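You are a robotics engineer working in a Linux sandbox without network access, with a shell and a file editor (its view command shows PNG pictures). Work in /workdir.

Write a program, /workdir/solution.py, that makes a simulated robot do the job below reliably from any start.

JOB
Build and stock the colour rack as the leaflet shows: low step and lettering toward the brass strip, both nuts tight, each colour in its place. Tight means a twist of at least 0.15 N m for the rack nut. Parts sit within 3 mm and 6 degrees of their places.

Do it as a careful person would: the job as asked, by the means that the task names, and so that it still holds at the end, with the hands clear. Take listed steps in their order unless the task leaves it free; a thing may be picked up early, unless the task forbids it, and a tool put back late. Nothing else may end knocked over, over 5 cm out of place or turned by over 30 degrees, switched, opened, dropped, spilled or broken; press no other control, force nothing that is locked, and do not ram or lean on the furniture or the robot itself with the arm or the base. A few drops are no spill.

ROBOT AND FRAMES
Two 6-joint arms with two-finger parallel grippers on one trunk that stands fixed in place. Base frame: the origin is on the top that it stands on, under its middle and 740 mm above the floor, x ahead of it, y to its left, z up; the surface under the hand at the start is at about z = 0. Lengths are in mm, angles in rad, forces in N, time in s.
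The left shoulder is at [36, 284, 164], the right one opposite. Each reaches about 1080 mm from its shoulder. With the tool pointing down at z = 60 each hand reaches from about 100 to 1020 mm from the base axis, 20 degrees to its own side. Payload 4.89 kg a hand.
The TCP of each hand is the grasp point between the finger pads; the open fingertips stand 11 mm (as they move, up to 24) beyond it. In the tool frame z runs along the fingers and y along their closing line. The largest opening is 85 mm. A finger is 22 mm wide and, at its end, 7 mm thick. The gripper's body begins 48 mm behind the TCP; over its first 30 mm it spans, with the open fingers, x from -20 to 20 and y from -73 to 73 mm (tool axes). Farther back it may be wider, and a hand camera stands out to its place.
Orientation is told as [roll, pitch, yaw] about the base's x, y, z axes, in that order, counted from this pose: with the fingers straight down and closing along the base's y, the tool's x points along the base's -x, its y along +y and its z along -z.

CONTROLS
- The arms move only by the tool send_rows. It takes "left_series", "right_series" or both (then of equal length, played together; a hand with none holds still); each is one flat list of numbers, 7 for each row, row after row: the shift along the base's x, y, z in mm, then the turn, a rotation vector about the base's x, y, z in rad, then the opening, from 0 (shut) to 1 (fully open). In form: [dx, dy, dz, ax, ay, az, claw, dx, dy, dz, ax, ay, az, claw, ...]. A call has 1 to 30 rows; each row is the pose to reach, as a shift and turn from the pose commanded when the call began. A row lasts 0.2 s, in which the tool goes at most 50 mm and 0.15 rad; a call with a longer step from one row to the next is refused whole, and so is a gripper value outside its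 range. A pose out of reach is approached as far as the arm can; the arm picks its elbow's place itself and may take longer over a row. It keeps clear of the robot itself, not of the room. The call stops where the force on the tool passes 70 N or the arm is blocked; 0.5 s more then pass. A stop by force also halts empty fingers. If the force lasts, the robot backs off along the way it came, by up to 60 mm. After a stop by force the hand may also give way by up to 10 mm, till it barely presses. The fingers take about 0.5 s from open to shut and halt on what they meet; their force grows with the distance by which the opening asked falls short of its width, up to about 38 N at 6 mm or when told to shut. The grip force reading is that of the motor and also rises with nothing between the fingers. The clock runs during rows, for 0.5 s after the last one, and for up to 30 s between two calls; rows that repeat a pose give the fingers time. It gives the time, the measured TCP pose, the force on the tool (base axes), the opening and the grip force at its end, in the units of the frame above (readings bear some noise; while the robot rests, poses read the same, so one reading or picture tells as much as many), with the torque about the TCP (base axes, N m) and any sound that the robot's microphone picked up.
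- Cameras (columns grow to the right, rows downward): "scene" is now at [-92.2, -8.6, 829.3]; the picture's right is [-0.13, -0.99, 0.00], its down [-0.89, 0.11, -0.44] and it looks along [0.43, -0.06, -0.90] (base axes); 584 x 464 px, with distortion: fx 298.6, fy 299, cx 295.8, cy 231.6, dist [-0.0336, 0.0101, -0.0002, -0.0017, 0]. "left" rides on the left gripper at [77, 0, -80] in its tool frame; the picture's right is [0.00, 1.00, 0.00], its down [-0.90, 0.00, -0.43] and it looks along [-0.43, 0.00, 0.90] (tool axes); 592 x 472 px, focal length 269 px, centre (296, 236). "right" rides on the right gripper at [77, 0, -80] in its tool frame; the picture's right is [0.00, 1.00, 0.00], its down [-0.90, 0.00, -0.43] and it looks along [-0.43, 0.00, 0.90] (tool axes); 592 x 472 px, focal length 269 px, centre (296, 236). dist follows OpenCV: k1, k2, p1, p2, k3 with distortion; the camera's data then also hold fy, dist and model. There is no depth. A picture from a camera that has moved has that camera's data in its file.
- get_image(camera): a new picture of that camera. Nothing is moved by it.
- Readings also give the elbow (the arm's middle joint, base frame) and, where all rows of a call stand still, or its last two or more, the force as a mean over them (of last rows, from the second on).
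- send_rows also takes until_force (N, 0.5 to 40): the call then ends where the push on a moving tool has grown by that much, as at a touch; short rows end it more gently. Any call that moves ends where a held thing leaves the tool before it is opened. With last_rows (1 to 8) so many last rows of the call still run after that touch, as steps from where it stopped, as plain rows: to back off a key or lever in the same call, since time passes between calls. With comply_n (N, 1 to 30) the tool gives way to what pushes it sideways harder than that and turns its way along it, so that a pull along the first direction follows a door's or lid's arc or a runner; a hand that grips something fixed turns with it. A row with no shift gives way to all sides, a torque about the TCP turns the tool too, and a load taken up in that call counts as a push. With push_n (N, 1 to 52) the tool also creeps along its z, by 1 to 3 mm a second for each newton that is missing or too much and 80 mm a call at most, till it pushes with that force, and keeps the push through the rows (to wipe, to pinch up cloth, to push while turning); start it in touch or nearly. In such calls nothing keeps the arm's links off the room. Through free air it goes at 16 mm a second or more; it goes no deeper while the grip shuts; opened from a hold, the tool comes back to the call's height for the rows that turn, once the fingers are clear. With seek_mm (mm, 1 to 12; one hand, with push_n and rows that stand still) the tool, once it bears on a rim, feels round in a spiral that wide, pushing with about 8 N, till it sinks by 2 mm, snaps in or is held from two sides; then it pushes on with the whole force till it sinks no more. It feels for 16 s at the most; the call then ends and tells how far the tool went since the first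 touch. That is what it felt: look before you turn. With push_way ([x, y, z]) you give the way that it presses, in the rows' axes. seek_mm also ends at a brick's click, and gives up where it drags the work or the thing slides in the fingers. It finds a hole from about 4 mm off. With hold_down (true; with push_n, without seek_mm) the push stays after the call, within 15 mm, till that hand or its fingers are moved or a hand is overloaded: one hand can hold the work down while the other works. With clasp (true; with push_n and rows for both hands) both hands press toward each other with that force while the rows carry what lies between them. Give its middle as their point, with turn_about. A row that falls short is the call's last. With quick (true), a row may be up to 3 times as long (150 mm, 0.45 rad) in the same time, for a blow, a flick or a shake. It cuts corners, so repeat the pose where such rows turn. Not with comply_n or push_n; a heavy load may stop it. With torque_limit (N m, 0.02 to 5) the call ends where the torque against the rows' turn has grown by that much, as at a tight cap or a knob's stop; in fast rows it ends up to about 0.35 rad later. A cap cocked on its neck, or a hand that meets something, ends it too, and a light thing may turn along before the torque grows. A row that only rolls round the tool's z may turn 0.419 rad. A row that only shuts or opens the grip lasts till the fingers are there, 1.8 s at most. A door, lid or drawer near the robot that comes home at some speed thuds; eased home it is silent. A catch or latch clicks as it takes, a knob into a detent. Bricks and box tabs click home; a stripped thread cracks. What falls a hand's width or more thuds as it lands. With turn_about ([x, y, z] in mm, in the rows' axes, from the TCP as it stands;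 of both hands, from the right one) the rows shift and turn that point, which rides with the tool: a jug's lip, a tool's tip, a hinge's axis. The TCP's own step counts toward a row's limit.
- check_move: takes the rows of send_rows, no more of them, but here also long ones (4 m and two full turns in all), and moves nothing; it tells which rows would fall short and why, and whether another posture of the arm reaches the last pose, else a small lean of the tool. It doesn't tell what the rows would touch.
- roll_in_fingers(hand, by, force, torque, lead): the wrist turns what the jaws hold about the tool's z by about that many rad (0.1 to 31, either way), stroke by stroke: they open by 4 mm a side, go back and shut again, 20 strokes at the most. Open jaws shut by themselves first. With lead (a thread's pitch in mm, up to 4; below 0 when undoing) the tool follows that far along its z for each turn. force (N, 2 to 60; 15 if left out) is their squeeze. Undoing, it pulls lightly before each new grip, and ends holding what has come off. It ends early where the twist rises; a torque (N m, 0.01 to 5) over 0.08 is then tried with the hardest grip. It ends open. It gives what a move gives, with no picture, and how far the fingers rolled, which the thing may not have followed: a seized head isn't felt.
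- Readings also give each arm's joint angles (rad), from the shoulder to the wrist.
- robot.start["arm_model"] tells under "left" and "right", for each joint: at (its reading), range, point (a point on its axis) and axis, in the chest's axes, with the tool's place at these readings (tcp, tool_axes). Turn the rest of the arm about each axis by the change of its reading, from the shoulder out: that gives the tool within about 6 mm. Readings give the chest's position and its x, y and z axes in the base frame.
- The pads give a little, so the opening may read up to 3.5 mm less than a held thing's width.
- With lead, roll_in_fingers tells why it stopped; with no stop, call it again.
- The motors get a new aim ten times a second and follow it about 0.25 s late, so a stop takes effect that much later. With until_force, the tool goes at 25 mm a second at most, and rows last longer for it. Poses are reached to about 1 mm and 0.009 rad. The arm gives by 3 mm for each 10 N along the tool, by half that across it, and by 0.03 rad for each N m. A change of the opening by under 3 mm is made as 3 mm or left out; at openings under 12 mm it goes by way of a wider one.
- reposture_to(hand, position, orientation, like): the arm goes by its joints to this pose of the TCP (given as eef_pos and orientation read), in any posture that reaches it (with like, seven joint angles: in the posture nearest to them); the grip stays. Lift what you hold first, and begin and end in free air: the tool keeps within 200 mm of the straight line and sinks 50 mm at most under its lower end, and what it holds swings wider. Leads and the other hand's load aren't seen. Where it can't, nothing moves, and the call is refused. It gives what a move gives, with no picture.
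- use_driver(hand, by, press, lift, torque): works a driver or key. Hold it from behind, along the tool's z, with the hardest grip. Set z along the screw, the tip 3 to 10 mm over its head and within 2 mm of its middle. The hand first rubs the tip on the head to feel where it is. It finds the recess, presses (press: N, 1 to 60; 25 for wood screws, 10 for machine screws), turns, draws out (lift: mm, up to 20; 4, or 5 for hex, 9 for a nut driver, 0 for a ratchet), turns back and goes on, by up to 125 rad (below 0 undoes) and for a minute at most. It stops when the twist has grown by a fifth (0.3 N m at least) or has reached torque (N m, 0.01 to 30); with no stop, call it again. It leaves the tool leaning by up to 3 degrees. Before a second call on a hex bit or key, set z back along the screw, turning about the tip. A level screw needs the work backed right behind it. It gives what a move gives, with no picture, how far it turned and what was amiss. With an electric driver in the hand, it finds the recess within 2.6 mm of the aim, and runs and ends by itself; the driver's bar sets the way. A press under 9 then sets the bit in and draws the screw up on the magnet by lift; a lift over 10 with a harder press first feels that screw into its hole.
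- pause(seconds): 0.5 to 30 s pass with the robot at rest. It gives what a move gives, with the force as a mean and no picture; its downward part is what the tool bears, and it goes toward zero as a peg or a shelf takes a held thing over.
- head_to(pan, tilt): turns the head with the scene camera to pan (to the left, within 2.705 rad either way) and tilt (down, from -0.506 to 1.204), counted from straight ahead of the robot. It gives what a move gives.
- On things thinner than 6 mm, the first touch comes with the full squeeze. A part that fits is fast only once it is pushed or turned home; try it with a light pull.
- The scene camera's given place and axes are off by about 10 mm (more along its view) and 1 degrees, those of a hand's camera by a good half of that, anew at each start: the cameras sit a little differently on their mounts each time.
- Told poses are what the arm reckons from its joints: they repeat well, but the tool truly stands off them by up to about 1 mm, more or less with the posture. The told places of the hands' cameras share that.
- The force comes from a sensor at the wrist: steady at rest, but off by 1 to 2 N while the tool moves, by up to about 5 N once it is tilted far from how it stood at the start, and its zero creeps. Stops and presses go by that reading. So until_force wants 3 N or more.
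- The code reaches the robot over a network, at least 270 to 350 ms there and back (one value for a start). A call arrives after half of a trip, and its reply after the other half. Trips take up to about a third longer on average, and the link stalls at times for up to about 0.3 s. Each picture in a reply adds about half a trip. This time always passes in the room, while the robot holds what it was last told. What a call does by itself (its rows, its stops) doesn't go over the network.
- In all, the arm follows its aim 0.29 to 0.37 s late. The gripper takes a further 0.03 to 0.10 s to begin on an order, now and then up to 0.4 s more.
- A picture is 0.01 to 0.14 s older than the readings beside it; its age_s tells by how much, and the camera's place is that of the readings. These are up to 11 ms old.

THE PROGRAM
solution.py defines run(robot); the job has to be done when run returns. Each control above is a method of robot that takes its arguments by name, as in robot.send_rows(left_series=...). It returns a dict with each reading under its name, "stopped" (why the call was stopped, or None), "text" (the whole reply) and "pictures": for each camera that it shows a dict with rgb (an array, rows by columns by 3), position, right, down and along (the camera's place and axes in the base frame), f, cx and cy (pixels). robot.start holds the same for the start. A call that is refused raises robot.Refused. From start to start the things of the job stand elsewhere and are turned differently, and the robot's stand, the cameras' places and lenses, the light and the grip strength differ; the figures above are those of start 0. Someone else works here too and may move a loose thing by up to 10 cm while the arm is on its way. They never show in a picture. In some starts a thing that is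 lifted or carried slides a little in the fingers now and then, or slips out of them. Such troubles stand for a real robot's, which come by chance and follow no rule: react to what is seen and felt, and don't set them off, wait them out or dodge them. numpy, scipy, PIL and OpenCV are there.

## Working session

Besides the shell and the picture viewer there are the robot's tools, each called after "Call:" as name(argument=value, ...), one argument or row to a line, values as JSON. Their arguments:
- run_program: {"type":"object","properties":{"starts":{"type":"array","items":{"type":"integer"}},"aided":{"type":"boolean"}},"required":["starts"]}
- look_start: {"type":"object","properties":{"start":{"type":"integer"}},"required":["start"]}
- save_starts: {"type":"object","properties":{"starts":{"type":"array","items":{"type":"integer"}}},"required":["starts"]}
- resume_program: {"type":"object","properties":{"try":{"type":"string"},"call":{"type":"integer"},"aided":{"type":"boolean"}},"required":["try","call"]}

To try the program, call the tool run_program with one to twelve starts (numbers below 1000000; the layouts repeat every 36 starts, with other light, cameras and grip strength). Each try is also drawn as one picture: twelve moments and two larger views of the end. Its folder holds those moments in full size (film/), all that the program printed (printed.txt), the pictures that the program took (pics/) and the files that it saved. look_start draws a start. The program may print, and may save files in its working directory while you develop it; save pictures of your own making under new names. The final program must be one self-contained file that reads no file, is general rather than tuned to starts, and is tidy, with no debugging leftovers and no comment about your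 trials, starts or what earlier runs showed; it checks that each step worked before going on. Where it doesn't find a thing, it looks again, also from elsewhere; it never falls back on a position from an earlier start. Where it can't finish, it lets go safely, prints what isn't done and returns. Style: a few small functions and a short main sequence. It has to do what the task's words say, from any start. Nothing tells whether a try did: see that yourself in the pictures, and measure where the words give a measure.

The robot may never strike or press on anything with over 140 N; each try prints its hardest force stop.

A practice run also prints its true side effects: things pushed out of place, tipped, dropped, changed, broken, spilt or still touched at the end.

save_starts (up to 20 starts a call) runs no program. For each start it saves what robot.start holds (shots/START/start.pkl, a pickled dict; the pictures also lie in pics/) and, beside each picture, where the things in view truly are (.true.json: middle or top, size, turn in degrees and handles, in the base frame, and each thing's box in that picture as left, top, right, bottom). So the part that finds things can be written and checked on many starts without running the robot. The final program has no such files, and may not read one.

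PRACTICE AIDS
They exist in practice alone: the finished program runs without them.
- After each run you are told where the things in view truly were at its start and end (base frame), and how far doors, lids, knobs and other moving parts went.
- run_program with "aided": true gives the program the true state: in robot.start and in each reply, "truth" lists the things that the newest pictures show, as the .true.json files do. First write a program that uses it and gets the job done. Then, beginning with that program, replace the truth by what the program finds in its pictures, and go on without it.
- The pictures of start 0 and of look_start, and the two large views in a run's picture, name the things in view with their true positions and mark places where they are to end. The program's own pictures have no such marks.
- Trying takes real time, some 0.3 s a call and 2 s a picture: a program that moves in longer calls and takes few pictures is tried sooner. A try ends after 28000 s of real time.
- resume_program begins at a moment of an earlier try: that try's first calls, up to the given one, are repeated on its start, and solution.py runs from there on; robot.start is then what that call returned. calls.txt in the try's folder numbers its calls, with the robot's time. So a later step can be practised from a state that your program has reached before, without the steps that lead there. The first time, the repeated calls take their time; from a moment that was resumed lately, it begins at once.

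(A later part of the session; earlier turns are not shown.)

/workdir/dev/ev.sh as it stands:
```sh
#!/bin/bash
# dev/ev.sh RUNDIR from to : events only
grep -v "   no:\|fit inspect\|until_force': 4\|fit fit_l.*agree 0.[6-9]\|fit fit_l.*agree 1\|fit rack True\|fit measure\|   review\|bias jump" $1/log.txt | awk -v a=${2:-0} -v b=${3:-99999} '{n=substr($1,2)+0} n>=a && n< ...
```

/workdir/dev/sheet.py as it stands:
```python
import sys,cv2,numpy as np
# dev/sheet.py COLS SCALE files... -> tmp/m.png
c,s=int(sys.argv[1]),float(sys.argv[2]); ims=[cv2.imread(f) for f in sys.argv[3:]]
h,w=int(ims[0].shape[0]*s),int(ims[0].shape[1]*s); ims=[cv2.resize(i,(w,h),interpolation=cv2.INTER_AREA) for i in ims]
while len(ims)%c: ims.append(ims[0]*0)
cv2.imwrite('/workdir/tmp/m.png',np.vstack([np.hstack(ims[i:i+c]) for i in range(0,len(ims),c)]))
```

```bash
cd /workdir && head -40 runs/039_start19/printed.txt
```

```text
start z 131.4 yaw -3.004 F [-0.3, 0.0, 1.0] M [-0.03, -0.05, 0.01] open 35.3 ff 0.0 None
up z 133.5 yaw -3.004 F [-0.6, 0.2, 1.1] M [-0.05, -0.09, 0.0] open 35.3 ff 0.0 None
shut z 133.6 yaw -3.004 F [-0.2, 0.2, 1.4] M [-0.03, -0.03, 0.0] open 22.7 ff 19.4 None
  turn 0.14 z 133.5 yaw 3.140 F [-0.1, -0.4, 0.7] M [0.01, -0.01, 0.03] open 22.7 ff 19.9 None
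  turn 0.18 z 133.5 yaw 3.105 F [0.0, -0.5, 0.9] M [0.05, -0.02, 0.01] open 22.7 ff 20.5 None
  turn 0.32 z 133.5 yaw 2.958 F [-0.6, -0.6, 1.4] M [0.07, -0.13, 0.03] open 22.7 ff 19.8 None
  turn 0.36 z 133.5 yaw 2.924 F [0.0, -0.7, 1.2] M [0.09, -0.04, 0.02] open 22.7 ff 19.6 None
  turn 0.50 z 133.4 yaw 2.903 F [1.3, 0.4, 1.2] M [0.25, -0.11, 0.04] open 22.7 ff 19.3 None
  turn 0.54 z 133.5 yaw 2.894 F [2.5, 1.7, 1.0] M [0.22, -0.13, 0.01] open 23.2 ff 20.3 None
  turn 0.68 z 133.7 yaw 2.887 F [2.3, 1.8, 1.0] M [0.13, -0.09, 0.04] open 23.2 ff 20.0 None
  turn 0.72 z 134.0 yaw 2.880 F [2.5, 9.2, 2.0] M [0.21, -0.12, 0.04] open 22.7 ff 19.8 None
  turn 0.76 z 134.1 yaw 2.869 F [2.8, 16.0, 5.2] M [0.4, -0.12, 0.08] open 22.7 ff 19.7 None
  turn 0.80 z 135.2 yaw 2.862 F [4.4, 18.2, 5.6] M [0.44, -0.13, 0.0] open 22.7 ff 19.6 None
  turn 0.94 z 135.1 yaw 2.857 F [2.7, 20.7, 7.8] M [0.53, -0.06, 0.05] open 22.7 ff 19.9 None
  turn 0.98 z 136.3 yaw 2.846 F [4.2, 20.4, 7.9] M [0.49, -0.19, 0.04] open 22.7 ff 20.1 None
  turn 1.02 z 136.7 yaw 2.840 F [4.9, 22.5, 9.3] M [0.4, -0.08, 0.02] open 22.7 ff 20.0 None
  turn 1.16 z 136.9 yaw 2.833 F [4.6, 20.1, 8.8] M [0.4, -0.12, 0.03] open 22.7 ff 20.1 None
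open z 136.3 yaw 2.833 F [0.2, 0.1, 0.9] M [-0.04, 0.02, 0.0] open 35.3 ff 0.1 None
back z 133.1 yaw -2.290 F [0.2, -0.2, 1.3] M [-0.01, 0.01, 0.02] open 35.3 ff 0.1 None
shut z 133.2 yaw -2.292 F [-1.6, -0.6, 1.7] M [0.01, 0.04, 0.05] open 21.6 ff 19.7 None
  turn 0.14 z 134.0 yaw -2.431 F [-2.9, 0.1, 2.4] M [0.04, 0.06, 0.07] open 21.3 ff 19.8 None
  turn 0.28 z 134.5 yaw -2.567 F [-4.3, 1.8, 5.3] M [0.05, 0.12, 0.1] open 20.7 ff 20.3 None
  turn 0.32 z 134.4 yaw -2.609 F [-5.5, 2.0, 4.6] M [0.1, 0.09, 0.13] open 20.7 ff 19.6 None
  turn 0.36 z 134.6 yaw -2.648 F [-7.0, 4.0, 4.5] M [0.09, 0.15, 0.15] open 20.7 ff 19.9 None
  turn 0.40 z 134.8 yaw -2.684 F [-6.9, 4.3, 5.4] M [0.19, 0.23, 0.16] open 20.7 ff 20.2 None
  turn 0.44 z 134.5 yaw -2.731 F [-1.8, -0.5, 1.4] M [-0.01, 0.09, 0.04] open 0.0 ff 15.8 stopped in row 3 (left hand): the held thing left the tool; the commanded pose is now the measured one
  turn 0.58 z 134.8 yaw -2.871 F [-3.6, -1.1, 2.3] M [0.05, 0.02, 0.03] open 0.0 ff 16.0 None
  turn 0.72 z 135.1 yaw -3.013 F [-3.6, -1.1, 1.9] M [0.06, -0.02, 0.03] open 0.0 ff 15.8 None
  turn 0.86 z 135.1 yaw 3.127 F [-4.1, -0.7, 3.4] M [0.02, 0.04, 0.03] open 0.0 ff 15.8 None
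  turn 1.00 z 135.0 yaw 2.992 F [-3.5, -0.7, 2.2] M [0.03, -0.03, 0.04] open 0.0 ff 15.8 None
  turn 1.14 z 135.8 yaw 2.857 F [-3.6, -0.4, 3.5] M [-0.05, -0.07, 0.04] open 0.0 ff 15.8 None
  turn 1.28 z 135.8 yaw 2.824 F [-3.1, -0.5, 3.0] M [-0.02, -0.01, 0.05] open 0.0 ff 15.9 None
  turn 1.42 z 135.3 yaw 2.824 F [-2.4, -0.2, 2.5] M [0.04, 0.01, 0.04] open 0.0 ff 16.1 None
  turn 1.56 z 135.1 yaw 2.819 F [-2.7, -0.6, 4.2] M [0.09, 0.04, 0.04] open 0.0 ff 15.9 None
open z 136.2 yaw 2.821 F [-5.8, -3.4, 5.3] M [0.11, -0.03, 0.1] open 36.7 ff 0.1 None
back z 134.7 yaw -1.907 F [0.0, -0.8, 1.6] M [0.11, -0.04, 0.0] open 34.7 ff 0.0 None
shut z 134.7 yaw -1.910 F [0.0, -1.4, 1.5] M [0.12, -0.01, 0.0] open 0.0 ff 15.8 None
  turn 0.14 z 134.7 yaw -2.046 F [0.2, -0.8, 1.3] M [0.06, 0.02, 0.01] open 0.0 ff 15.8 None
  turn 0.28 z 134.6 yaw -2.185 F [-0.3, -1.2, 1.2] M [0.08, 0.02, 0.01] open 0.0 ff 15.9 None
  turn 0.42 z 134.6 yaw -2.323 F [0.4, -1.1, 1.1] M [0.0, 0.04, 0.01] open 0.0 ff 15.7 None
```

View /workdir/runs/039_start19/film.png

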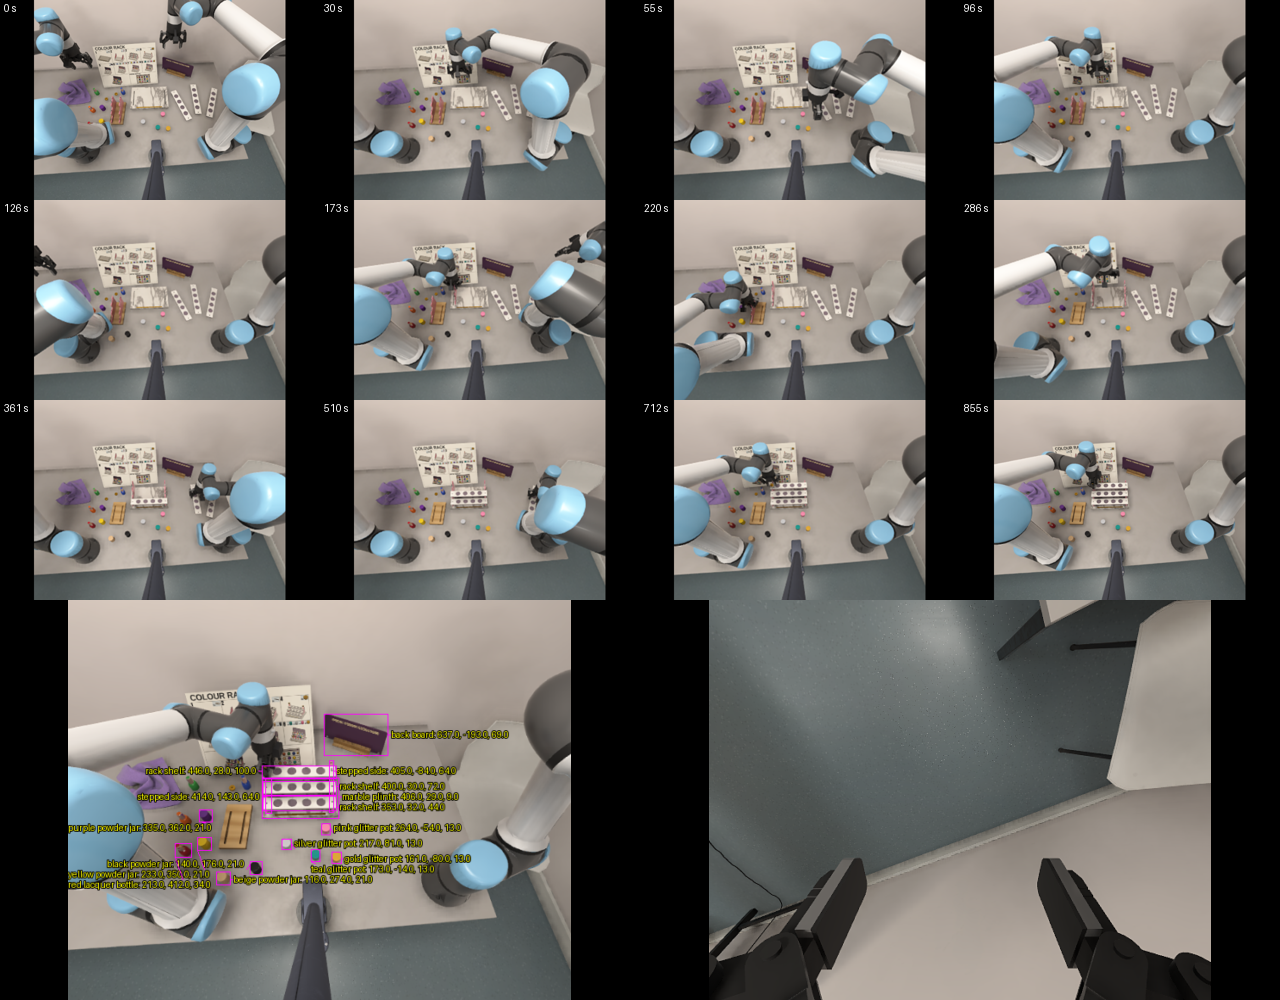

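```bash
cd /workdir && cat > solution.py <<'E'
import numpy as np
H = 'left'
def run(robot):
    r = robot.start
    def show(tag, r): print(tag, 't %.0f z %.1f' % (r['clock'], r[H+'_eef_pos'][2]), 'yaw %.3f' % r[H+'_orientation'][2], 'F', r[H+'_wrist_force'], 'M', r[H+'_moment'], 'open', r[H+'_opening'], 'ff', r[H+'_finger_force'], (r.get('stopped') or '')[:60], r.get('fingers rolled'), r.get('strokes'))
    def rows(*a, **k): return robot.send_rows(**{H+'_series': list(*a)}, **k)
    def home(r):
        dz = 133.2 - r[H+'_eef_pos'][2]; turned = -r[H+'_orientation'][2]; n = int(abs(turned) / .14) + 2
        return rows([v for k in list(range(1, n+1)) + [n] for v in (0,0,dz,0,0,turned*k/n,.41)])
    show('start', r)
    for by, torque in (12, .17), (3, .17), (3, .19), (3, .21), (3, .23), (3, .26):
        r = home(r)
        r = robot.roll_in_fingers(hand=H, by=by, force=60, torque=torque, lead=.8); show('roll %.2f' % torque, r)
    for way in -1, 1:
        r = home(r); show('home', r)
        r = rows([0,0,0,0,0,0,0]*5); show('shut', r)
        for k in range(9):
            r = rows([0,0,0,0,0,way*.02*(1+k//3),0]*3); show('  turn', r)
        r = rows([0,0,0,0,0,0,.41]*3); show('open', r)
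E
```

```text
(no output)
```

Call:
resume_program(
  try="038_start19",
  call=280,
)

```text
start 19: the program ran to its end; ended at 882 s after 36 calls; force stops 0; side effects: none; picture: runs/040_start19/film.png
truly, at the start (base frame, mm): marble plinth middle [407.0, 35.0, 9.0], turned -92.0 degrees; stepped side middle [298.0, 280.0, 62.0], turned -94.0 degrees; stepped side middle [295.0, 228.0, 62.0], turned -94.0 degrees; rack shelf middle [335.0, -189.0, 6.0], turned 19.0 degrees; rack shelf middle [342.0, -423.0, 6.0], turned -24.0 degrees; rack shelf middle [379.0, -306.0, 6.0], turned -2.0 degrees; back board middle [637.0, -193.0, 69.0], turned -117.0 degrees; gold glitter pot middle [161.0, -80.0, 13.0], turned 125.0 degrees; pink glitter pot middle [264.0, -54.0, 13.0], turned -72.0 degrees; silver glitter pot middle [217.0, 81.0, 13.0], turned 138.0 degrees; teal glitter pot middle [173.0, -14.0, 13.0], turned 117.0 degrees; black powder jar middle [140.0, 176.0, 21.0], turned 67.0 degrees; purple powder jar middle [335.0, 362.0, 21.0], turned -96.0 degrees; yellow powder jar middle [233.0, 350.0, 21.0], turned -98.0 degrees; red lacquer bottle middle [213.0, 412.0, 34.0], turned -118.0 degrees; orange lacquer bottle middle [325.0, 431.0, 34.0], turned 132.0 degrees
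truly, at the end (base frame, mm): marble plinth middle [407.0, 35.0, 9.0], turned -92.0 degrees; stepped side middle [407.0, -79.0, 64.0], turned -92.0 degrees; stepped side middle [413.0, 149.0, 64.0], turned -92.0 degrees; rack shelf middle [353.0, 36.0, 44.0], turned -91.0 degrees; rack shelf middle [447.0, 34.0, 100.0], turned 89.0 degrees; rack shelf middle [400.0, 36.0, 72.0], turned 88.0 degrees; back board middle [637.0, -193.0, 69.0], turned -117.0 degrees; gold glitter pot middle [161.0, -80.0, 13.0], turned 125.0 degrees; pink glitter pot middle [264.0, -54.0, 13.0], turned -72.0 degrees; silver glitter pot middle [217.0, 81.0, 13.0], turned 138.0 degrees; teal glitter pot middle [173.0, -14.0, 13.0], turned 117.0 degrees; black powder jar middle [140.0, 176.0, 21.0], turned 67.0 degrees; beige powder jar middle [116.0, 274.0, 21.0], turned 113.0 degrees; purple powder jar middle [335.0, 362.0, 21.0], turned -96.0 degrees; yellow powder jar middle [233.0, 350.0, 21.0], turned -98.0 degrees; red lacquer bottle middle [213.0, 412.0, 34.0], turned -118.0 degrees
0.2, -0.9, 1.1] M [0.09, -0.04, 0.01] open 35.3 ff 0.0  3.002 3
home t 844 z 133.1 yaw -0.002 F [-0.3, -0.6, 0.5] M [0.05, -0.07, 0.03] open 35.3 ff 0.1  None None
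shut t 846 z 133.2 yaw -0.002 F [-0.5, 1.9, 1.0] M [0.12, -0.05, 0.03] open 22.7 ff 19.3  None None
  turn t 848 z 133.2 yaw -0.019 F [0.1, 0.0, 0.4] M [0.07, 0.07, 0.07] open 22.7 ff 19.8  None None
  turn t 849 z 133.2 yaw -0.038 F [0.2, -0.1, 0.9] M [0.01, 0.01, 0.06] open 22.7 ff 19.8  None None
  turn t 851 z 133.2 yaw -0.061 F [-0.4, -0.9, 1.3] M [0.11, -0.05, 0.05] open 22.7 ff 20.4  None None
  turn t 852 z 133.2 yaw -0.098 F [-0.5, -0.3, 1.8] M [0.01, -0.05, 0.0] open 22.4 ff 20.1  None None
  turn t 854 z 133.2 yaw -0.141 F [-0.3, -1.2, 1.2] M [0.09, -0.07, 0.0] open 22.4 ff 19.7  None None
  turn t 856 z 133.2 yaw -0.180 F [-0.7, -1.2, 1.8] M [0.12, -0.11, 0.14] open 22.4 ff 19.9  None None
  turn t 857 z 133.1 yaw -0.237 F [-0.1, -1.5, 0.5] M [0.14, 0.0, 0.16] open 22.4 ff 19.9  None None
  turn t 859 z 133.1 yaw -0.300 F [-0.5, -0.5, 0.5] M [0.01, -0.08, 0.11] open 22.7 ff 19.4  None None
  turn t 860 z 133.1 yaw -0.361 F [-0.4, -0.5, 1.2] M [0.04, -0.07, 0.13] open 22.7 ff 20.0  None None
open t 862 z 133.1 yaw -0.361 F [-0.8, -0.3, 1.2] M [0.02, -0.12, 0.04] open 35.3 ff 0.1  None None
home t 864 z 133.8 yaw 0.000 F [-0.1, -0.7, 0.5] M [0.06, -0.03, 0.04] open 35.3 ff 0.0  None None
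shut t 866 z 133.6 yaw 0.000 F [-0.8, 0.1, 0.9] M [0.1, -0.09, 0.05] open 22.7 ff 19.8  None None
  turn t 868 z 133.6 yaw 0.014 F [-0.1, -0.4, 1.3] M [0.08, -0.08, -0.07] open 22.7 ff 19.6  None None
  turn t 869 z 133.6 yaw 0.035 F [-0.1, -0.4, 1.2] M [0.06, -0.01, -0.08] open 22.7 ff 19.8  None None
  turn t 871 z 133.6 yaw 0.056 F [0.0, -0.6, 1.2] M [0.09, 0.0, -0.07] open 22.7 ff 19.8  None None
  turn t 872 z 133.6 yaw 0.101 F [-0.2, -0.5, 0.7] M [0.08, -0.03, -0.08] open 22.7 ff 19.8  None None
  turn t 874 z 133.6 yaw 0.134 F [0.0, -0.5, 1.1] M [0.07, -0.03, -0.02] open 22.7 ff 19.5  None None
  turn t 875 z 133.5 yaw 0.178 F [-0.7, -1.1, 0.9] M [0.16, -0.15, -0.02] open 22.7 ff 19.6  None None
  turn t 877 z 133.5 yaw 0.237 F [-0.2, -0.3, 1.7] M [0.05, -0.03, -0.03] open 22.7 ff 20.0  None None
  turn t 878 z 133.5 yaw 0.302 F [-0.6, -0.6, 0.9] M [0.08, -0.06, 0.03] open 22.4 ff 20.4  None None
  turn t 880 z 133.5 yaw 0.353 F [-0.3, -0.4, 1.2] M [0.06, -0.04, -0.01] open 22.4 ff 19.7  None None
open t 882 z 133.4 yaw 0.361 F [-0.4, -0.7, 1.1] M [0.06, -0.06, 0.03] open 34.7 ff 0.0  None None
```

```bash
cd /workdir && cat runs/040_start19/printed.txt
```

```text
start t 712 z 131.4 yaw -3.004 F [-0.3, 0.0, 1.0] M [-0.03, -0.05, 0.01] open 35.3 ff 0.0  15.708 6
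roll 0.17 t 745 z 132.7 yaw -0.675 F [0.1, -0.9, 0.7] M [0.09, -0.01, 0.01] open 34.7 ff 0.1 the twist at the wrist rose to the torque asked for 3.351 4
roll 0.17 t 760 z 133.2 yaw -0.157 F [-0.9, -0.7, 0.9] M [0.08, -0.15, 0.01] open 34.7 ff 0.2 the twist at the wrist rose to the torque asked for 0.14 2
roll 0.19 t 775 z 133.1 yaw -0.178 F [0.0, -0.8, 0.9] M [0.08, -0.02, 0.03] open 34.7 ff 0.1 the twist at the wrist rose to the torque asked for 0.14 2
roll 0.21 t 796 z 132.2 yaw -0.904 F [-0.4, -0.7, 1.3] M [0.08, -0.07, 0.03] open 35.3 ff 0.0  3.002 3
roll 0.23 t 819 z 132.7 yaw -0.902 F [-0.3, -1.0, 1.5] M [0.12, -0.06, 0.0] open 35.3 ff 0.1  3.002 3
roll 0.26 t 841 z 133.0 yaw -0.901 F [-0.2, -0.9, 1.1] M [0.09, -0.04, 0.01] open 35.3 ff 0.0  3.002 3
home t 844 z 133.1 yaw -0.002 F [-0.3, -0.6, 0.5] M [0.05, -0.07, 0.03] open 35.3 ff 0.1  None None
shut t 846 z 133.2 yaw -0.002 F [-0.5, 1.9, 1.0] M [0.12, -0.05, 0.03] open 22.7 ff 19.3  None None
  turn t 848 z 133.2 yaw -0.019 F [0.1, 0.0, 0.4] M [0.07, 0.07, 0.07] open 22.7 ff 19.8  None None
  turn t 849 z 133.2 yaw -0.038 F [0.2, -0.1, 0.9] M [0.01, 0.01, 0.06] open 22.7 ff 19.8  None None
  turn t 851 z 133.2 yaw -0.061 F [-0.4, -0.9, 1.3] M [0.11, -0.05, 0.05] open 22.7 ff 20.4  None None
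  turn t 852 z 133.2 yaw -0.098 F [-0.5, -0.3, 1.8] M [0.01, -0.05, 0.0] open 22.4 ff 20.1  None None
  turn t 854 z 133.2 yaw -0.141 F [-0.3, -1.2, 1.2] M [0.09, -0.07, 0.0] open 22.4 ff 19.7  None None
  turn t 856 z 133.2 yaw -0.180 F [-0.7, -1.2, 1.8] M [0.12, -0.11, 0.14] open 22.4 ff 19.9  None None
  turn t 857 z 133.1 yaw -0.237 F [-0.1, -1.5, 0.5] M [0.14, 0.0, 0.16] open 22.4 ff 19.9  None None
  turn t 859 z 133.1 yaw -0.300 F [-0.5, -0.5, 0.5] M [0.01, -0.08, 0.11] open 22.7 ff 19.4  None None
  turn t 860 z 133.1 yaw -0.361 F [-0.4, -0.5, 1.2] M [0.04, -0.07, 0.13] open 22.7 ff 20.0  None None
open t 862 z 133.1 yaw -0.361 F [-0.8, -0.3, 1.2] M [0.02, -0.12, 0.04] open 35.3 ff 0.1  None None
home t 864 z 133.8 yaw 0.000 F [-0.1, -0.7, 0.5] M [0.06, -0.03, 0.04] open 35.3 ff 0.0  None None
shut t 866 z 133.6 yaw 0.000 F [-0.8, 0.1, 0.9] M [0.1, -0.09, 0.05] open 22.7 ff 19.8  None None
  turn t 868 z 133.6 yaw 0.014 F [-0.1, -0.4, 1.3] M [0.08, -0.08, -0.07] open 22.7 ff 19.6  None None
  turn t 869 z 133.6 yaw 0.035 F [-0.1, -0.4, 1.2] M [0.06, -0.01, -0.08] open 22.7 ff 19.8  None None
  turn t 871 z 133.6 yaw 0.056 F [0.0, -0.6, 1.2] M [0.09, 0.0, -0.07] open 22.7 ff 19.8  None None
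  turn t 872 z 133.6 yaw 0.101 F [-0.2, -0.5, 0.7] M [0.08, -0.03, -0.08] open 22.7 ff 19.8  None None
  turn t 874 z 133.6 yaw 0.134 F [0.0, -0.5, 1.1] M [0.07, -0.03, -0.02] open 22.7 ff 19.5  None None
  turn t 875 z 133.5 yaw 0.178 F [-0.7, -1.1, 0.9] M [0.16, -0.15, -0.02] open 22.7 ff 19.6  None None
  turn t 877 z 133.5 yaw 0.237 F [-0.2, -0.3, 1.7] M [0.05, -0.03, -0.03] open 22.7 ff 20.0  None None
  turn t 878 z 133.5 yaw 0.302 F [-0.6, -0.6, 0.9] M [0.08, -0.06, 0.03] open 22.4 ff 20.4  None None
  turn t 880 z 133.5 yaw 0.353 F [-0.3, -0.4, 1.2] M [0.06, -0.04, -0.01] open 22.4 ff 19.7  None None
open t 882 z 133.4 yaw 0.361 F [-0.4, -0.7, 1.1] M [0.06, -0.06, 0.03] open 34.7 ff 0.0  None None
```

```bash
cd /workdir
W=200 dev/ev.sh runs/038_start10 320 700 | head -70
```

```text
[320 964s] seated [ 0.15 0.34 0. 0. 0. -0. ]
[320 964s] ==== part 7 back board
[323 970s] plan right hand [ 578.25 -456.14 123.61 -0.03 0. 1.54] w 4 goal [ 490.88 -169.46 193.89 0. 0. 1.66]
[329 979s] picked, opening 4.0 F [0.4, -0.4, 0.5]
[349 1024s] fit fit_held back board left agree 0.72 [ 0.61 -0. 1.83] [-0. -6. -0.]
[355 1036s] CATCH [ 0.11 0.56 11.78] F [0.3, -0.1, -1.4] M [-0.06, 0.02, -0.02]
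[356 1038s] RUB [-0.79 0.56 11.28] F [2.1, 3.3, 2.0] M [-0.1, -0.28, -0.03]
[357 1040s] RUB [ 1.01 -0.24 12.08] F [-0.2, 4.5, 2.4] M [0.03, 0.14, -0.06]
[358 1042s] RUB [-0.79 1.16 10.88] F [2.8, 1.7, 0.6] M [-0.18, -0.24, -0.04]
[359 1044s] RUB [-0.89 -0.64 12.08] F [1.7, 7.8, 5.6] M [0.12, -0.12, -0.04]
[360 1046s] RUB [-1.89 -0.34 12.38] F [5.2, 3.1, 1.1] M [0.41, -0.4, -0.15]
[361 1048s] RUB [ 1.31 0.26 11.78] F [-0.9, 5.6, 3.2] M [0.1, 0.07, -0.07]
[362 1050s] RUB [-0.79 -0.84 11.98] F [2.7, 7.0, 1.8] M [0.38, -0.21, -0.07]
[363 1052s] RUB [ 0.01 0.16 11.48] F [0.5, 6.5, 2.6] M [0.12, 0.04, -0.07]
[363 1052s] lower: False calls 10 [ 0.01 0.16 11.48] F [0.5, 6.5, 2.6]
[364 1054s] off course right [-0.63 -2.27 -1.92] F [0.0, -0.5, -2.0] bias [ 0.54 0.65 -0.75]
[385 1101s] fit fit_held back board left agree 0.58 [-0.61 -0. -5.9 ] [-0. 33. 0.]
[385 1101s] HELD 0.58 [-0.61 -0. -5.9 -0. 0.03 0. ]
[392 1116s] CATCH [ 0.19 -0.09 12.25] F [0.0, -1.4, 0.5] M [0.13, 0.01, -0.05]
[393 1118s] RUB [-0.71 0.11 12.25] F [2.4, -1.5, 2.2] M [0.07, -0.12, -0.06]
[394 1120s] RUB [ 1.29 -0.89 11.15] F [-0.9, -3.2, 4.2] M [0.27, 0.06, -0.16]
[395 1122s] RUB [-1.01 1.01 13.05] F [3.5, -3.9, 2.6] M [-0.06, -0.25, -0.19]
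[396 1124s] RUB [-0.91 -1.09 11.25] F [2.7, 2.1, 0.2] M [0.21, -0.19, -0.25]
[397 1126s] RUB [-1.11 -0.89 11.25] F [4.0, -3.8, 4.5] M [0.38, -0.29, -0.1]
[398 1128s] RUB [ 0.69 1.01 12.95] F [0.7, -3.9, 2.6] M [0.06, -0.09, -0.16]
[399 1130s] RUB [-0.81 -0.39 11.75] F [3.1, -1.5, -0.2] M [0.16, -0.22, -0.1]
[400 1132s] RUB [ 0.19 -0.59 11.65] F [1.0, -2.8, 1.4] M [0.12, -0.07, -0.08]
[400 1132s] lower: False calls 10 [ 0.19 -0.59 11.65] F [1.0, -2.8, 1.4]
[422 1182s] fit fit_held back board left agree 0.74 [-0.37 0. 0.3 ] [ -0. -12. 0.]
[428 1191s] CATCH [-0.2 -0.2 30.35] F [0.9, -0.3, -1.1] M [0.04, 0.12, -0.02]
[429 1194s] RUB [-1. 0.6 23.65] F [1.9, 0.3, -1.5] M [0.06, -0.12, -0.18]
[430 1196s] RUB [ 1.1 -1. 18.55] F [-0.7, -0.6, -1.3] M [0.05, 0.09, -0.06]
[431 1198s] RUB [-0.9 2. 13.75] F [0.6, 0.8, 2.7] M [0.11, -0.11, -0.15]
[432 1200s] RUB [-0.9 -2.1 11.85] F [1.8, 4.8, -0.2] M [0.46, -0.09, -0.11]
[433 1202s] RUB [-1.7 -1.1 12.25] F [4.4, -3.2, 3.5] M [0.47, -0.29, -0.05]
[434 1204s] RUB [ 1. 1.2 13.95] F [1.7, -4.6, 2.3] M [0.01, -0.07, -0.14]
[435 1206s] RUB [-0.3 -0.6 12.35] F [2.8, -5.0, 2.6] M [0.07, -0.09, -0.1]
[436 1208s] RUB [ 0. -0.6 12.35] F [1.7, -2.9, 1.7] M [-0.04, -0.08, -0.11]
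[436 1208s] lower: False calls 10 [ 0. -0.6 12.35] F [1.7, -2.9, 1.7]
[437 1210s] !! insert it does not go in
[444 1225s] lower: True calls 2 [ 0.34 -0.15 1.83] F [0.6, -0.1, 0.9]
[455 1245s] find back board True (array([ 576.47, -456.59, 70.48]), 'tilt 0.06')
[458 1261s] LOOKED back board [ 576.47 -456.59 70.48] tilt 3 truth (455, [576.0, -455.0, 69.0], -92.0, 2)
[462 1272s] plan right hand [ 574.24 -458.79 125.04 0.04 0.04 -1.59] w 4 goal [ 491.07 -169.97 193.49 0. 0. -1.48]
[468 1280s] picked, opening 4.0 F [1.2, 0.2, 0.5]
[488 1326s] fit fit_held back board left agree 0.68 [-1.34 -0. 0.06] [ -0. -32. -0.]
[495 1339s] CATCH [ 0.05 0.02 13. ] F [0.3, 0.3, -1.5] M [-0.04, 0.03, -0.02]
[496 1341s] RUB [-1.15 0.82 10.3 ] F [1.7, 2.2, 2.7] M [-0.34, -0.08, -0.01]
[497 1343s] RUB [ 1.35 -0.18 11.1 ] F [-0.9, 1.7, 3.2] M [-0.13, 0.12, -0.04]
[498 1345s] RUB [-0.95 0.62 10.2 ] F [2.7, -1.1, -0.2] M [-0.32, -0.28, -0.04]
[499 1347s] RUB [-0.75 -0.38 11. ] F [1.5, 5.4, 4.5] M [-0.1, -0.14, -0.06]
[500 1349s] RUB [-2.05 -1.18 11.7 ] F [4.5, 1.5, 0.5] M [0.14, -0.34, -0.06]
[501 1351s] RUB [0.95 1.32 9.4 ] F [0.7, 3.0, 2.7] M [-0.12, 0.01, -0.02]
[502 1353s] RUB [-0.85 -0.68 11.3 ] F [1.1, 4.2, 2.1] M [0.06, -0.17, -0.23]
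[503 1355s] RUB [ 0.35 0.72 10. ] F [0.1, 5.0, 3.8] M [0.11, -0.03, -0.11]
[503 1355s] lower: False calls 10 [ 0.35 0.72 10. ] F [0.1, 5.0, 3.8]
[504 1358s] off course right [-1.15 -1.99 -2.7 ] F [-0.1, -0.1, -2.0] bias [ 0.64 -0.33 -0.16]
[525 1405s] fit fit_held back board left agree 0.71 [-0.27 0. 0.42] [-0. -4. -0.]
[531 1416s] CATCH [ 0.18 0.39 11.61] F [0.3, -0.6, -1.1] M [0.0, 0.02, -0.01]
[532 1418s] RUB [-1.02 0.79 11.21] F [1.7, 2.2, 2.7] M [-0.11, -0.12, -0.01]
[533 1420s] RUB [ 0.88 0.29 11.71] F [-1.1, 3.7, 3.8] M [-0.07, 0.16, -0.03]
[534 1423s] RUB [-0.92 1.19 10.91] F [2.5, -1.4, -0.5] M [-0.21, -0.19, 0.01]
[535 1425s] RUB [-1.32 -0.91 12.31] F [1.7, 7.2, 4.7] M [0.11, -0.04, -0.03]
[536 1427s] RUB [-1.72 -0.51 12.11] F [4.0, 2.8, 1.3] M [0.26, -0.33, -0.05]
[537 1429s] RUB [ 1.38 1.49 10.31] F [-0.1, 3.4, 2.8] M [-0.02, -0.04, -0.03]
[538 1431s] RUB [-1.12 -0.51 12.11] F [1.9, 4.2, 1.4] M [0.36, -0.05, -0.2]
[539 1433s] RUB [ 0.08 -0.31 11.91] F [-0.6, 6.8, 4.5] M [0.15, -0.02, -0.09]
[539 1433s] lower: False calls 10 [ 0.08 -0.31 11.91] F [-0.6, 6.8, 4.5]
[561 1482s] fit fit_held back board left agree 0.67 [0.01 0. 0.21] [ 0. -5. 0.]
[571 1499s] CATCH [ 0.19 -0.33 13.49] F [0.5, -0.4, -1.2] M [0.06, 0.09, 0.0]
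```

```bash
cd /workdir && W=200 dev/ev.sh runs/038_start10 561 660 | head -50; grep -n "seated\|fit inspect" runs/038_start10/log.txt | sed -n 1,60p | cut -c1-150; ls runs/038_start10/f03[4-9]* runs/038_start10/f0[45]*
```

```text
[561 1482s] fit fit_held back board left agree 0.67 [0.01 0. 0.21] [ 0. -5. 0.]
[571 1499s] CATCH [ 0.19 -0.33 13.49] F [0.5, -0.4, -1.2] M [0.06, 0.09, 0.0]
[572 1501s] RUB [-1.31 0.77 10.89] F [2.1, -0.7, 0.7] M [-0.35, -0.15, -0.03]
[573 1503s] RUB [ 1.09 -0.83 12.09] F [-1.0, 0.0, 4.1] M [-0.23, 0.13, -0.04]
[574 1505s] RUB [-1.21 0.87 10.99] F [2.2, -3.7, 0.2] M [-0.45, -0.14, -0.05]
[575 1507s] RUB [-1.21 -0.63 11.79] F [1.1, 5.4, 5.1] M [-0.15, 0.01, -0.08]
[576 1510s] RUB [-1.81 -1.03 12.39] F [3.9, 0.2, 0.3] M [0.02, -0.23, -0.06]
[577 1512s] RUB [1.59 1.67 9.99] F [-0.6, 0.3, 0.8] M [-0.23, 0.06, -0.02]
[578 1514s] RUB [-1.11 -0.33 11.69] F [0.8, 2.4, 1.8] M [0.17, 0.03, -0.17]
[579 1516s] RUB [ 0.29 -0.23 11.19] F [0.1, 5.9, 4.2] M [0.07, 0.2, -0.06]
[579 1516s] lower: False calls 10 [ 0.29 -0.23 11.19] F [0.1, 5.9, 4.2]
[580 1518s] !! insert it does not go in
[585 1530s] lower: True calls 2 [0.12 0.05 2.84] F [0.6, -0.4, -0.4]
[596 1550s] find back board True (array([ 575.18, -463.9 , 68.8 ]), 'tilt 0.04')
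[599 1565s] LOOKED back board [ 575.18 -463.9 68.8 ] tilt 2 truth (596, [576.0, -454.0, 69.0], -92.0, 3)
[603 1577s] plan right hand [ 572.87 -464.45 123.4 -0.04 -0.01 1.54] w 4 goal [ 491.18 -169.86 194.25 0. 0. 1.65]
[604 1577s] !! pick it is not where it was seen
[616 1598s] find back board True (array([ 576.47, -454.25, 68.89]), 'tilt 0.06')
[619 1613s] LOOKED back board [ 576.47 -454.25 68.89] tilt 3 truth (616, [576.0, -454.0, 69.0], -92.0, 3)
[623 1624s] plan right hand [ 573.27 -454.15 123.45 -0.06 0. 1.54] w 4 goal [ 491.18 -169.86 194.25 0. 0. 1.65]
[629 1633s] picked, opening 4.0 F [0.3, -0.3, 0.3]
[649 1679s] fit fit_held back board left agree 0.65 [ 1.35 -0. 2.2 ] [-0. 1. 0.]
[659 1696s] CATCH [ 0.19 0.23 13.26] F [0.5, -0.5, 0.7] M [0.03, 0.06, 0.02]
[660 1698s] RUB [-1.01 0.13 11.16] F [1.2, 1.9, 1.6] M [-0.03, 0.01, -0.13]
12:[107 219s]    fit inspect side left agree 0.85 [-0.16  0.15 -0.26] [-1. -0.  3.]
13:[107 219s]    fit inspect side left agree 0.85 [-0.09 -0.04  0.  ] [0. 0. 1.]
14:[107 219s]  seated [-0.26  0.11  0.    0.    0.    0.41]
25:[145 321s]    fit inspect side right agree 0.84 [-0.22 -0.49 -0.17] [-0.  1. -3.]
26:[145 321s]    fit inspect side right agree 0.90 [0.08 0.01 0.  ] [0. 0. 1.]
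27:[145 321s]    fit inspect side right agree 0.84 [-0.02  0.07  0.  ] [0. 0. 0.]
28:[145 321s]  seated [-0.25 -0.42  0.    0.    0.   -0.33]
57:[218 480s]    fit inspect shelf right agree 1.00 [ 0.56 -0.58  0.28] [-0.  1.  1.]
58:[218 480s]    fit inspect side right agree 0.86 [ 0.51 -0.01  0.  ] [ 0.  0. -0.]
59:[218 480s]    fit inspect side right agree 0.82 [ 0.59 -0.02  0.  ] [ 0.  0. -0.]
60:[218 480s]    fit inspect shelf right agree 1.00 [-0.01 -0.07  0.  ] [0. 0. 0.]
61:[218 480s]  seated [ 0.37 -0.44  0.    0.    0.    0.06]
74:[244 529s]    fit inspect shelf right agree 1.00 [ 0.29 -0.06  0.22] [-1.  0.  0.]
75:[244 529s]    fit inspect side right agree 0.87 [ 0.08 -0.12 -0.  ] [ 0.  0. -1.]
76:[244 529s]    fit inspect side right agree 0.85 [0.17 0.01 0.  ] [ 0.  0. -0.]
77:[244 529s]    fit inspect shelf right agree 1.00 [ 0.02 -0.02  0.  ] [0. 0. 0.]
78:[244 529s]    fit inspect shelf right agree 1.00 [-0.01 -0.09  0.  ] [0. 0. 0.]
79:[244 529s]  seated [ 0.12 -0.49  0.    0.    0.    0.03]
91:[272 580s]    fit inspect shelf right agree 1.00 [ 0.08 -0.05  0.26] [-2.  1.  1.]
92:[272 580s]    fit inspect side right agree 0.81 [-0.03 -0.2   0.  ] [0. 0. 2.]
93:[272 580s]    fit inspect side right agree 0.84 [0.03 0.04 0.  ] [ 0.  0. -1.]
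94:[272 580s]    fit inspect shelf right agree 1.00 [-0.   -0.02  0.  ] [ 0.  0. -0.]
95:[272 580s]    fit inspect shelf right agree 1.00 [0.01 0.01 0.  ] [ 0.  0. -0.]
96:[272 580s]    fit inspect shelf right agree 1.00 [-0.01 -0.18  0.  ] [0. 0. 1.]
97:[272 580s]  seated [-0.14 -0.69  0.    0.    0.    0.17]
112:[296 774s]    fit inspect nut right agree 1.00 [ 0.4  -0.57  0.  ] [ 0.  0. -0.]
113:[296 774s]  seated [ 0.78 -0.54  0.    0.    0.   -0.  ]
129:[320 964s]    fit inspect nut right agree 1.00 [-0.4   0.92  0.  ] [ 0.  0. -0.]
130:[320 964s]  seated [ 0.15  0.34  0.    0.    0.   -0.  ]
341:[742 1871s]    fit inspect back board right agree 0.97 [-0.5   0.    1.62] [  0.  -3. -13.]
342:[742 1871s]    fit inspect side right agree 0.83 [ 0.45 -0.69 -0.  ] [ 0.  0. -2.]
343:[742 1871s]    fit inspect side right agree 0.75 [ 0.26  0.31 -0.  ] [ 0.  0. -0.]
344:[742 1871s]    fit inspect shelf right agree 0.99 [0.11 0.06 0.  ] [ 0.  0. -0.]
345:[742 1871s]    fit inspect shelf right agree 0.98 [-0.03  0.11  0.  ] [0. 0. 2.]
346:[742 1871s]    fit inspect shelf right agree 0.99 [-0.2   0.01  0.  ] [0. 0. 1.]
347:[742 1871s]    fit inspect back board right agree 0.61 [-0.57  0.46  0.  ] [ 0.  0. -6.]
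348:[742 1871s]  seated [-0.81  0.93  0.    0.    0.   -1.8 ]
361:[763 1915s]    fit inspect red bottle right agree 0.85 [ 0.83  0.18 -0.  ] [ 0.  0. -0.]
362:[763 1915s]  seated [ 1.19 -0.25 -0.    0.    0.   -0.  ]
375:[784 1956s]    fit inspect orange bottle right agree 0.84 [ 1.21 -0.32 -0.  ] [0. 0. 0.]
376:[784 1956s]  seated [ 1.61 -0.81 -0.    0.    0.    0.  ]
389:[805 2002s]    fit inspect green bottle right agree 0.92 [ 0.46 -0.24 -0.  ] [ 0.  0. -0.]
390:[805 2002s]  seated [ 0.97 -0.65 -0.    0.    0.   -0.  ]
403:[826 2048s]    fit inspect blue bottle right agree 0.92 [ 0.33  0.55 -0.  ] [0. 0. 0.]
404:[826 2048s]  seated [ 0.88  0.19 -0.    0.    0.    0.  ]
424:[875 2176s]    fit inspect black jar left agree 0.85 [-0.73 -0.33  0.  ] [0. 0. 0.]
425:[875 2176s]  seated [-0.52 -0.28  0.    0.    0.    0.  ]
502:[994 2414s]    fit inspect beige jar left agree 0.96 [ 0.3 -0.3  0. ] [0. 0. 0.]
503:[994 2414s]  seated [ 0.9  -0.42  0.    0.    0.    0.  ]
523:[1045 2536s]    fit inspect purple jar right agree 0.96 [ 0.24 -0.23  0.  ] [ 0.  0. -0.]
524:[1045 2536s]  seated [ 0.78 -0.45  0.    0.    0.   -0.  ]
537:[1066 2579s]    fit inspect yellow jar right agree 0.92 [-0.24  0.09  0.  ] [0. 0. 0.]
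538:[1066 2579s]  seated [ 0.28 -0.13  0.    0.    0.    0.  ]
551:[1087 2618s]    fit inspect gold pot right agree 0.88 [-0.05  0.5   0.  ] [ 0.  0. -0.]
552:[1087 2618s]  seated [ 0.21  0.98  0.    0.    0.   -0.  ]
565:[1113 2682s]    fit inspect pink pot left agree 0.96 [-0.06 -0.07  0.  ] [0. 0. 0.]
566:[1113 2682s]  seated [0.13 0.38 0.   0.   0.   0.  ]
579:[1139 2744s]    fit inspect silver pot right agree 0.96 [-0.27 -0.02  0.  ] [0. 0. 0.]
580:[1139 2744s]  seated [-0.34  0.31  0.    0.    0.    0.  ]
599:[1183 2843s]    fit inspect teal pot right agree 0.96 [-0.03 -0.15  0.  ] [0. 0. 0.]
runs/038_start10/f0349_fit_held_board.jpg
runs/038_start10/f0367_rack.jpg
runs/038_start10/f0370_rack.jpg
runs/038_start10/f0385_fit_held_board.jpg
runs/038_start10/f0404_rack.jpg
runs/038_start10/f0407_rack.jpg
runs/038_start10/f0422_fit_held_board.jpg
runs/038_start10/f0463_fit_level_board.jpg
runs/038_start10/f0465_fit_level_board.jpg
runs/038_start10/f0473_rack.jpg
runs/038_start10/f0488_fit_held_board.jpg
runs/038_start10/f0507_rack.jpg
runs/038_start10/f0510_rack.jpg
runs/038_start10/f0525_fit_held_board.jpg
runs/038_start10/f0543_rack.jpg
runs/038_start10/f0546_rack.jpg
runs/038_start10/f0561_fit_held_board.jpg
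```

```bash
cd /workdir && W=200 dev/ev.sh runs/038_start10 659 745 | head -50; python3 dev/sheet.py 2 0.6 runs/038_start10/f0349_fit_held_board.jpg runs/038_start10/f0370_rack.jpg runs/038_start10/f0385_fit_held_board.jpg runs/038_start10/f0742_inspect_board.jpg; for s in 8 9 11 12 13 15 16 17 19; do echo -n "$s: "; awk '/==== part 7/{f=1} /==== part 8/{f=0} f' runs/038_start$s/log.txt | grep "CATCH\|lower:\|seated" | sed 's/F \[.*//; s/  */ /g' | tr '\n' ' '; echo; done
```

```text
[659 1696s] CATCH [ 0.19 0.23 13.26] F [0.5, -0.5, 0.7] M [0.03, 0.06, 0.02]
[660 1698s] RUB [-1.01 0.13 11.16] F [1.2, 1.9, 1.6] M [-0.03, 0.01, -0.13]
[661 1701s] RUB [ 1.29 -0.17 11.56] F [-0.6, 1.1, 2.7] M [-0.18, 0.13, -0.21]
[662 1703s] RUB [-0.81 0.83 10.76] F [3.4, -3.6, 2.9] M [-0.33, -0.23, -0.18]
[663 1705s] RUB [-0.61 -0.97 11.96] F [1.6, 5.7, 5.5] M [-0.07, -0.1, -0.2]
[664 1707s] RUB [-1.91 -1.17 12.56] F [4.8, -2.1, 1.1] M [0.19, -0.36, -0.19]
[665 1709s] RUB [ 1.19 1.23 10.46] F [-0.2, 0.6, 3.2] M [-0.33, 0.04, -0.23]
[666 1711s] RUB [-1.11 -0.37 11.46] F [3.6, 0.9, 2.8] M [-0.09, -0.23, -0.13]
[667 1713s] RUB [-0.01 0.13 11.06] F [1.1, 2.0, 3.3] M [-0.21, -0.08, -0.21]
[667 1713s] lower: False calls 10 [-0.01 0.13 11.06] F [1.1, 2.0, 3.3]
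[689 1762s] fit fit_held back board left agree 0.73 [0.48 0. 0.25] [ 0. 2. -0.]
[697 1776s] CATCH [ 0.29 0.35 12.46] F [0.2, 0.2, 0.1] M [0.03, 0.05, -0.01]
[698 1778s] RUB [-1.11 0.55 12.06] F [0.6, 1.4, 2.1] M [-0.01, 0.05, -0.04]
[699 1780s] RUB [ 1.29 0.05 12.76] F [-2.7, 3.3, 2.8] M [0.06, 0.3, -0.06]
[700 1783s] RUB [-1.01 1.35 11.36] F [2.1, -1.4, 1.4] M [-0.13, -0.09, -0.05]
[701 1785s] RUB [-0.61 -0.85 13.26] F [-0.1, 7.9, 5.9] M [0.27, 0.05, -0.06]
[702 1787s] RUB [-2.31 -0.65 13.76] F [4.7, 1.6, 0.2] M [0.41, -0.34, -0.06]
[703 1789s] RUB [ 1.39 1.55 11.26] F [-0.7, 3.0, 2.8] M [0.12, 0.07, -0.17]
[704 1791s] RUB [-1.41 -1.15 13.36] F [1.3, 4.7, 2.0] M [0.3, -0.05, -0.09]
[705 1793s] RUB [ 0.49 -0.05 12.66] F [-0.9, 4.7, 4.0] M [0.15, 0.06, -0.07]
[705 1793s] lower: False calls 10 [ 0.49 -0.05 12.66] F [-0.9, 4.7, 4.0]
[727 1842s] fit fit_held back board left agree 0.71 [ 0.22 0. -0.67] [-0. 5. -0.]
[731 1850s] CATCH [ 0.16 0.07 11.65] F [0.4, -0.4, -2.3] M [0.13, 0.08, -0.04]
[732 1852s] RUB [-1.14 0.47 9.85] F [1.8, 0.2, 1.0] M [0.06, -0.22, -0.07]
[733 1854s] RUB [ 0.76 -0.13 8.55] F [-1.0, 1.5, 0.7] M [0.33, 0.2, -0.15]
[734 1856s] RUB [-0.64 1.07 6.85] F [2.2, -2.6, 1.2] M [0.02, -0.15, -0.14]
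[735 1858s] RUB [-1.14 -0.93 4.95] F [1.3, 3.7, -0.3] M [0.28, -0.09, -0.09]
[736 1860s] RUB [-1.84 -0.13 2.85] F [3.8, -0.2, 0.4] M [0.26, -0.31, -0.04]
[736 1860s] lower: True calls 7 [-1.84 -0.13 2.85] F [3.8, -0.2, 0.4]
[742 1871s] seated [-0.81 0.93 0. 0. 0. -1.8 ]
[742 1871s] ==== part 8 red bottle
[745 1887s] plan right hand [122.4 152.21 66.65 0. 0. 0. ] w 17.5 goal [451.65 -97.52 165.65 0. 0. 0.08]
8: [327 991s] CATCH [ 0.19 0.15 29.02]  [335 1007s] lower: False calls 10 [ 0.59 -0.55 11.82]  [365 1076s] CATCH [-0.06 0.5 10.85]  [368 1082s] lower: True calls 5 [-0.86 2. 2.55]  [374 1093s] seated [0.38 2.47 0. 0. 0. 0.28] 
9: [339 1005s] lower: True calls 2 [ 0.3 -0.62 0.77]  [345 1015s] seated [-0.2 2.12 0. 0. 0. 0.67] 
11: [327 892s] lower: True calls 2 [ 0.38 -0.38 1.47]  [333 902s] seated [ 0.78 0.93 0. 0. 0. -0.27] 
12: [309 912s] CATCH [ 0.31 0.05 12.79]  [313 920s] lower: True calls 6 [-0.89 -1.65 1.29]  [319 931s] seated [0.11 1.16 0. 0. 0. 0.39] 
13: [299 928s] CATCH [ 0.64 0.04 12.61]  [304 938s] lower: True calls 7 [-1.76 0.04 2.61]  [310 948s] seated [1.13 1.78 0. 0. 0. 0.69] 
15: [354 1229s] lower: True calls 2 [0.25 0.49 0.83]  [360 1239s] seated [0.59 1.49 0. 0. 0. 0.32] 
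16: [444 1118s] lower: True calls 2 [0.22 0.39 0.98]  [450 1127s] seated [ 0.68 1.81 0. 0. 0. -0.58] 
17: [606 1344s] CATCH [ 0.22 0.03 19.21]  [612 1357s] lower: True calls 8 [1.32 0.63 2.11]  [618 1367s] seated [ 0.24 1.85 0. 0. 0. -0.27] 
19: [445 2511s] lower: True calls 2 [ 0.58 -0.52 1.15]  [451 2521s] seated [ 0.83 2.14 0. 0. 0. -0.6 ] 
```

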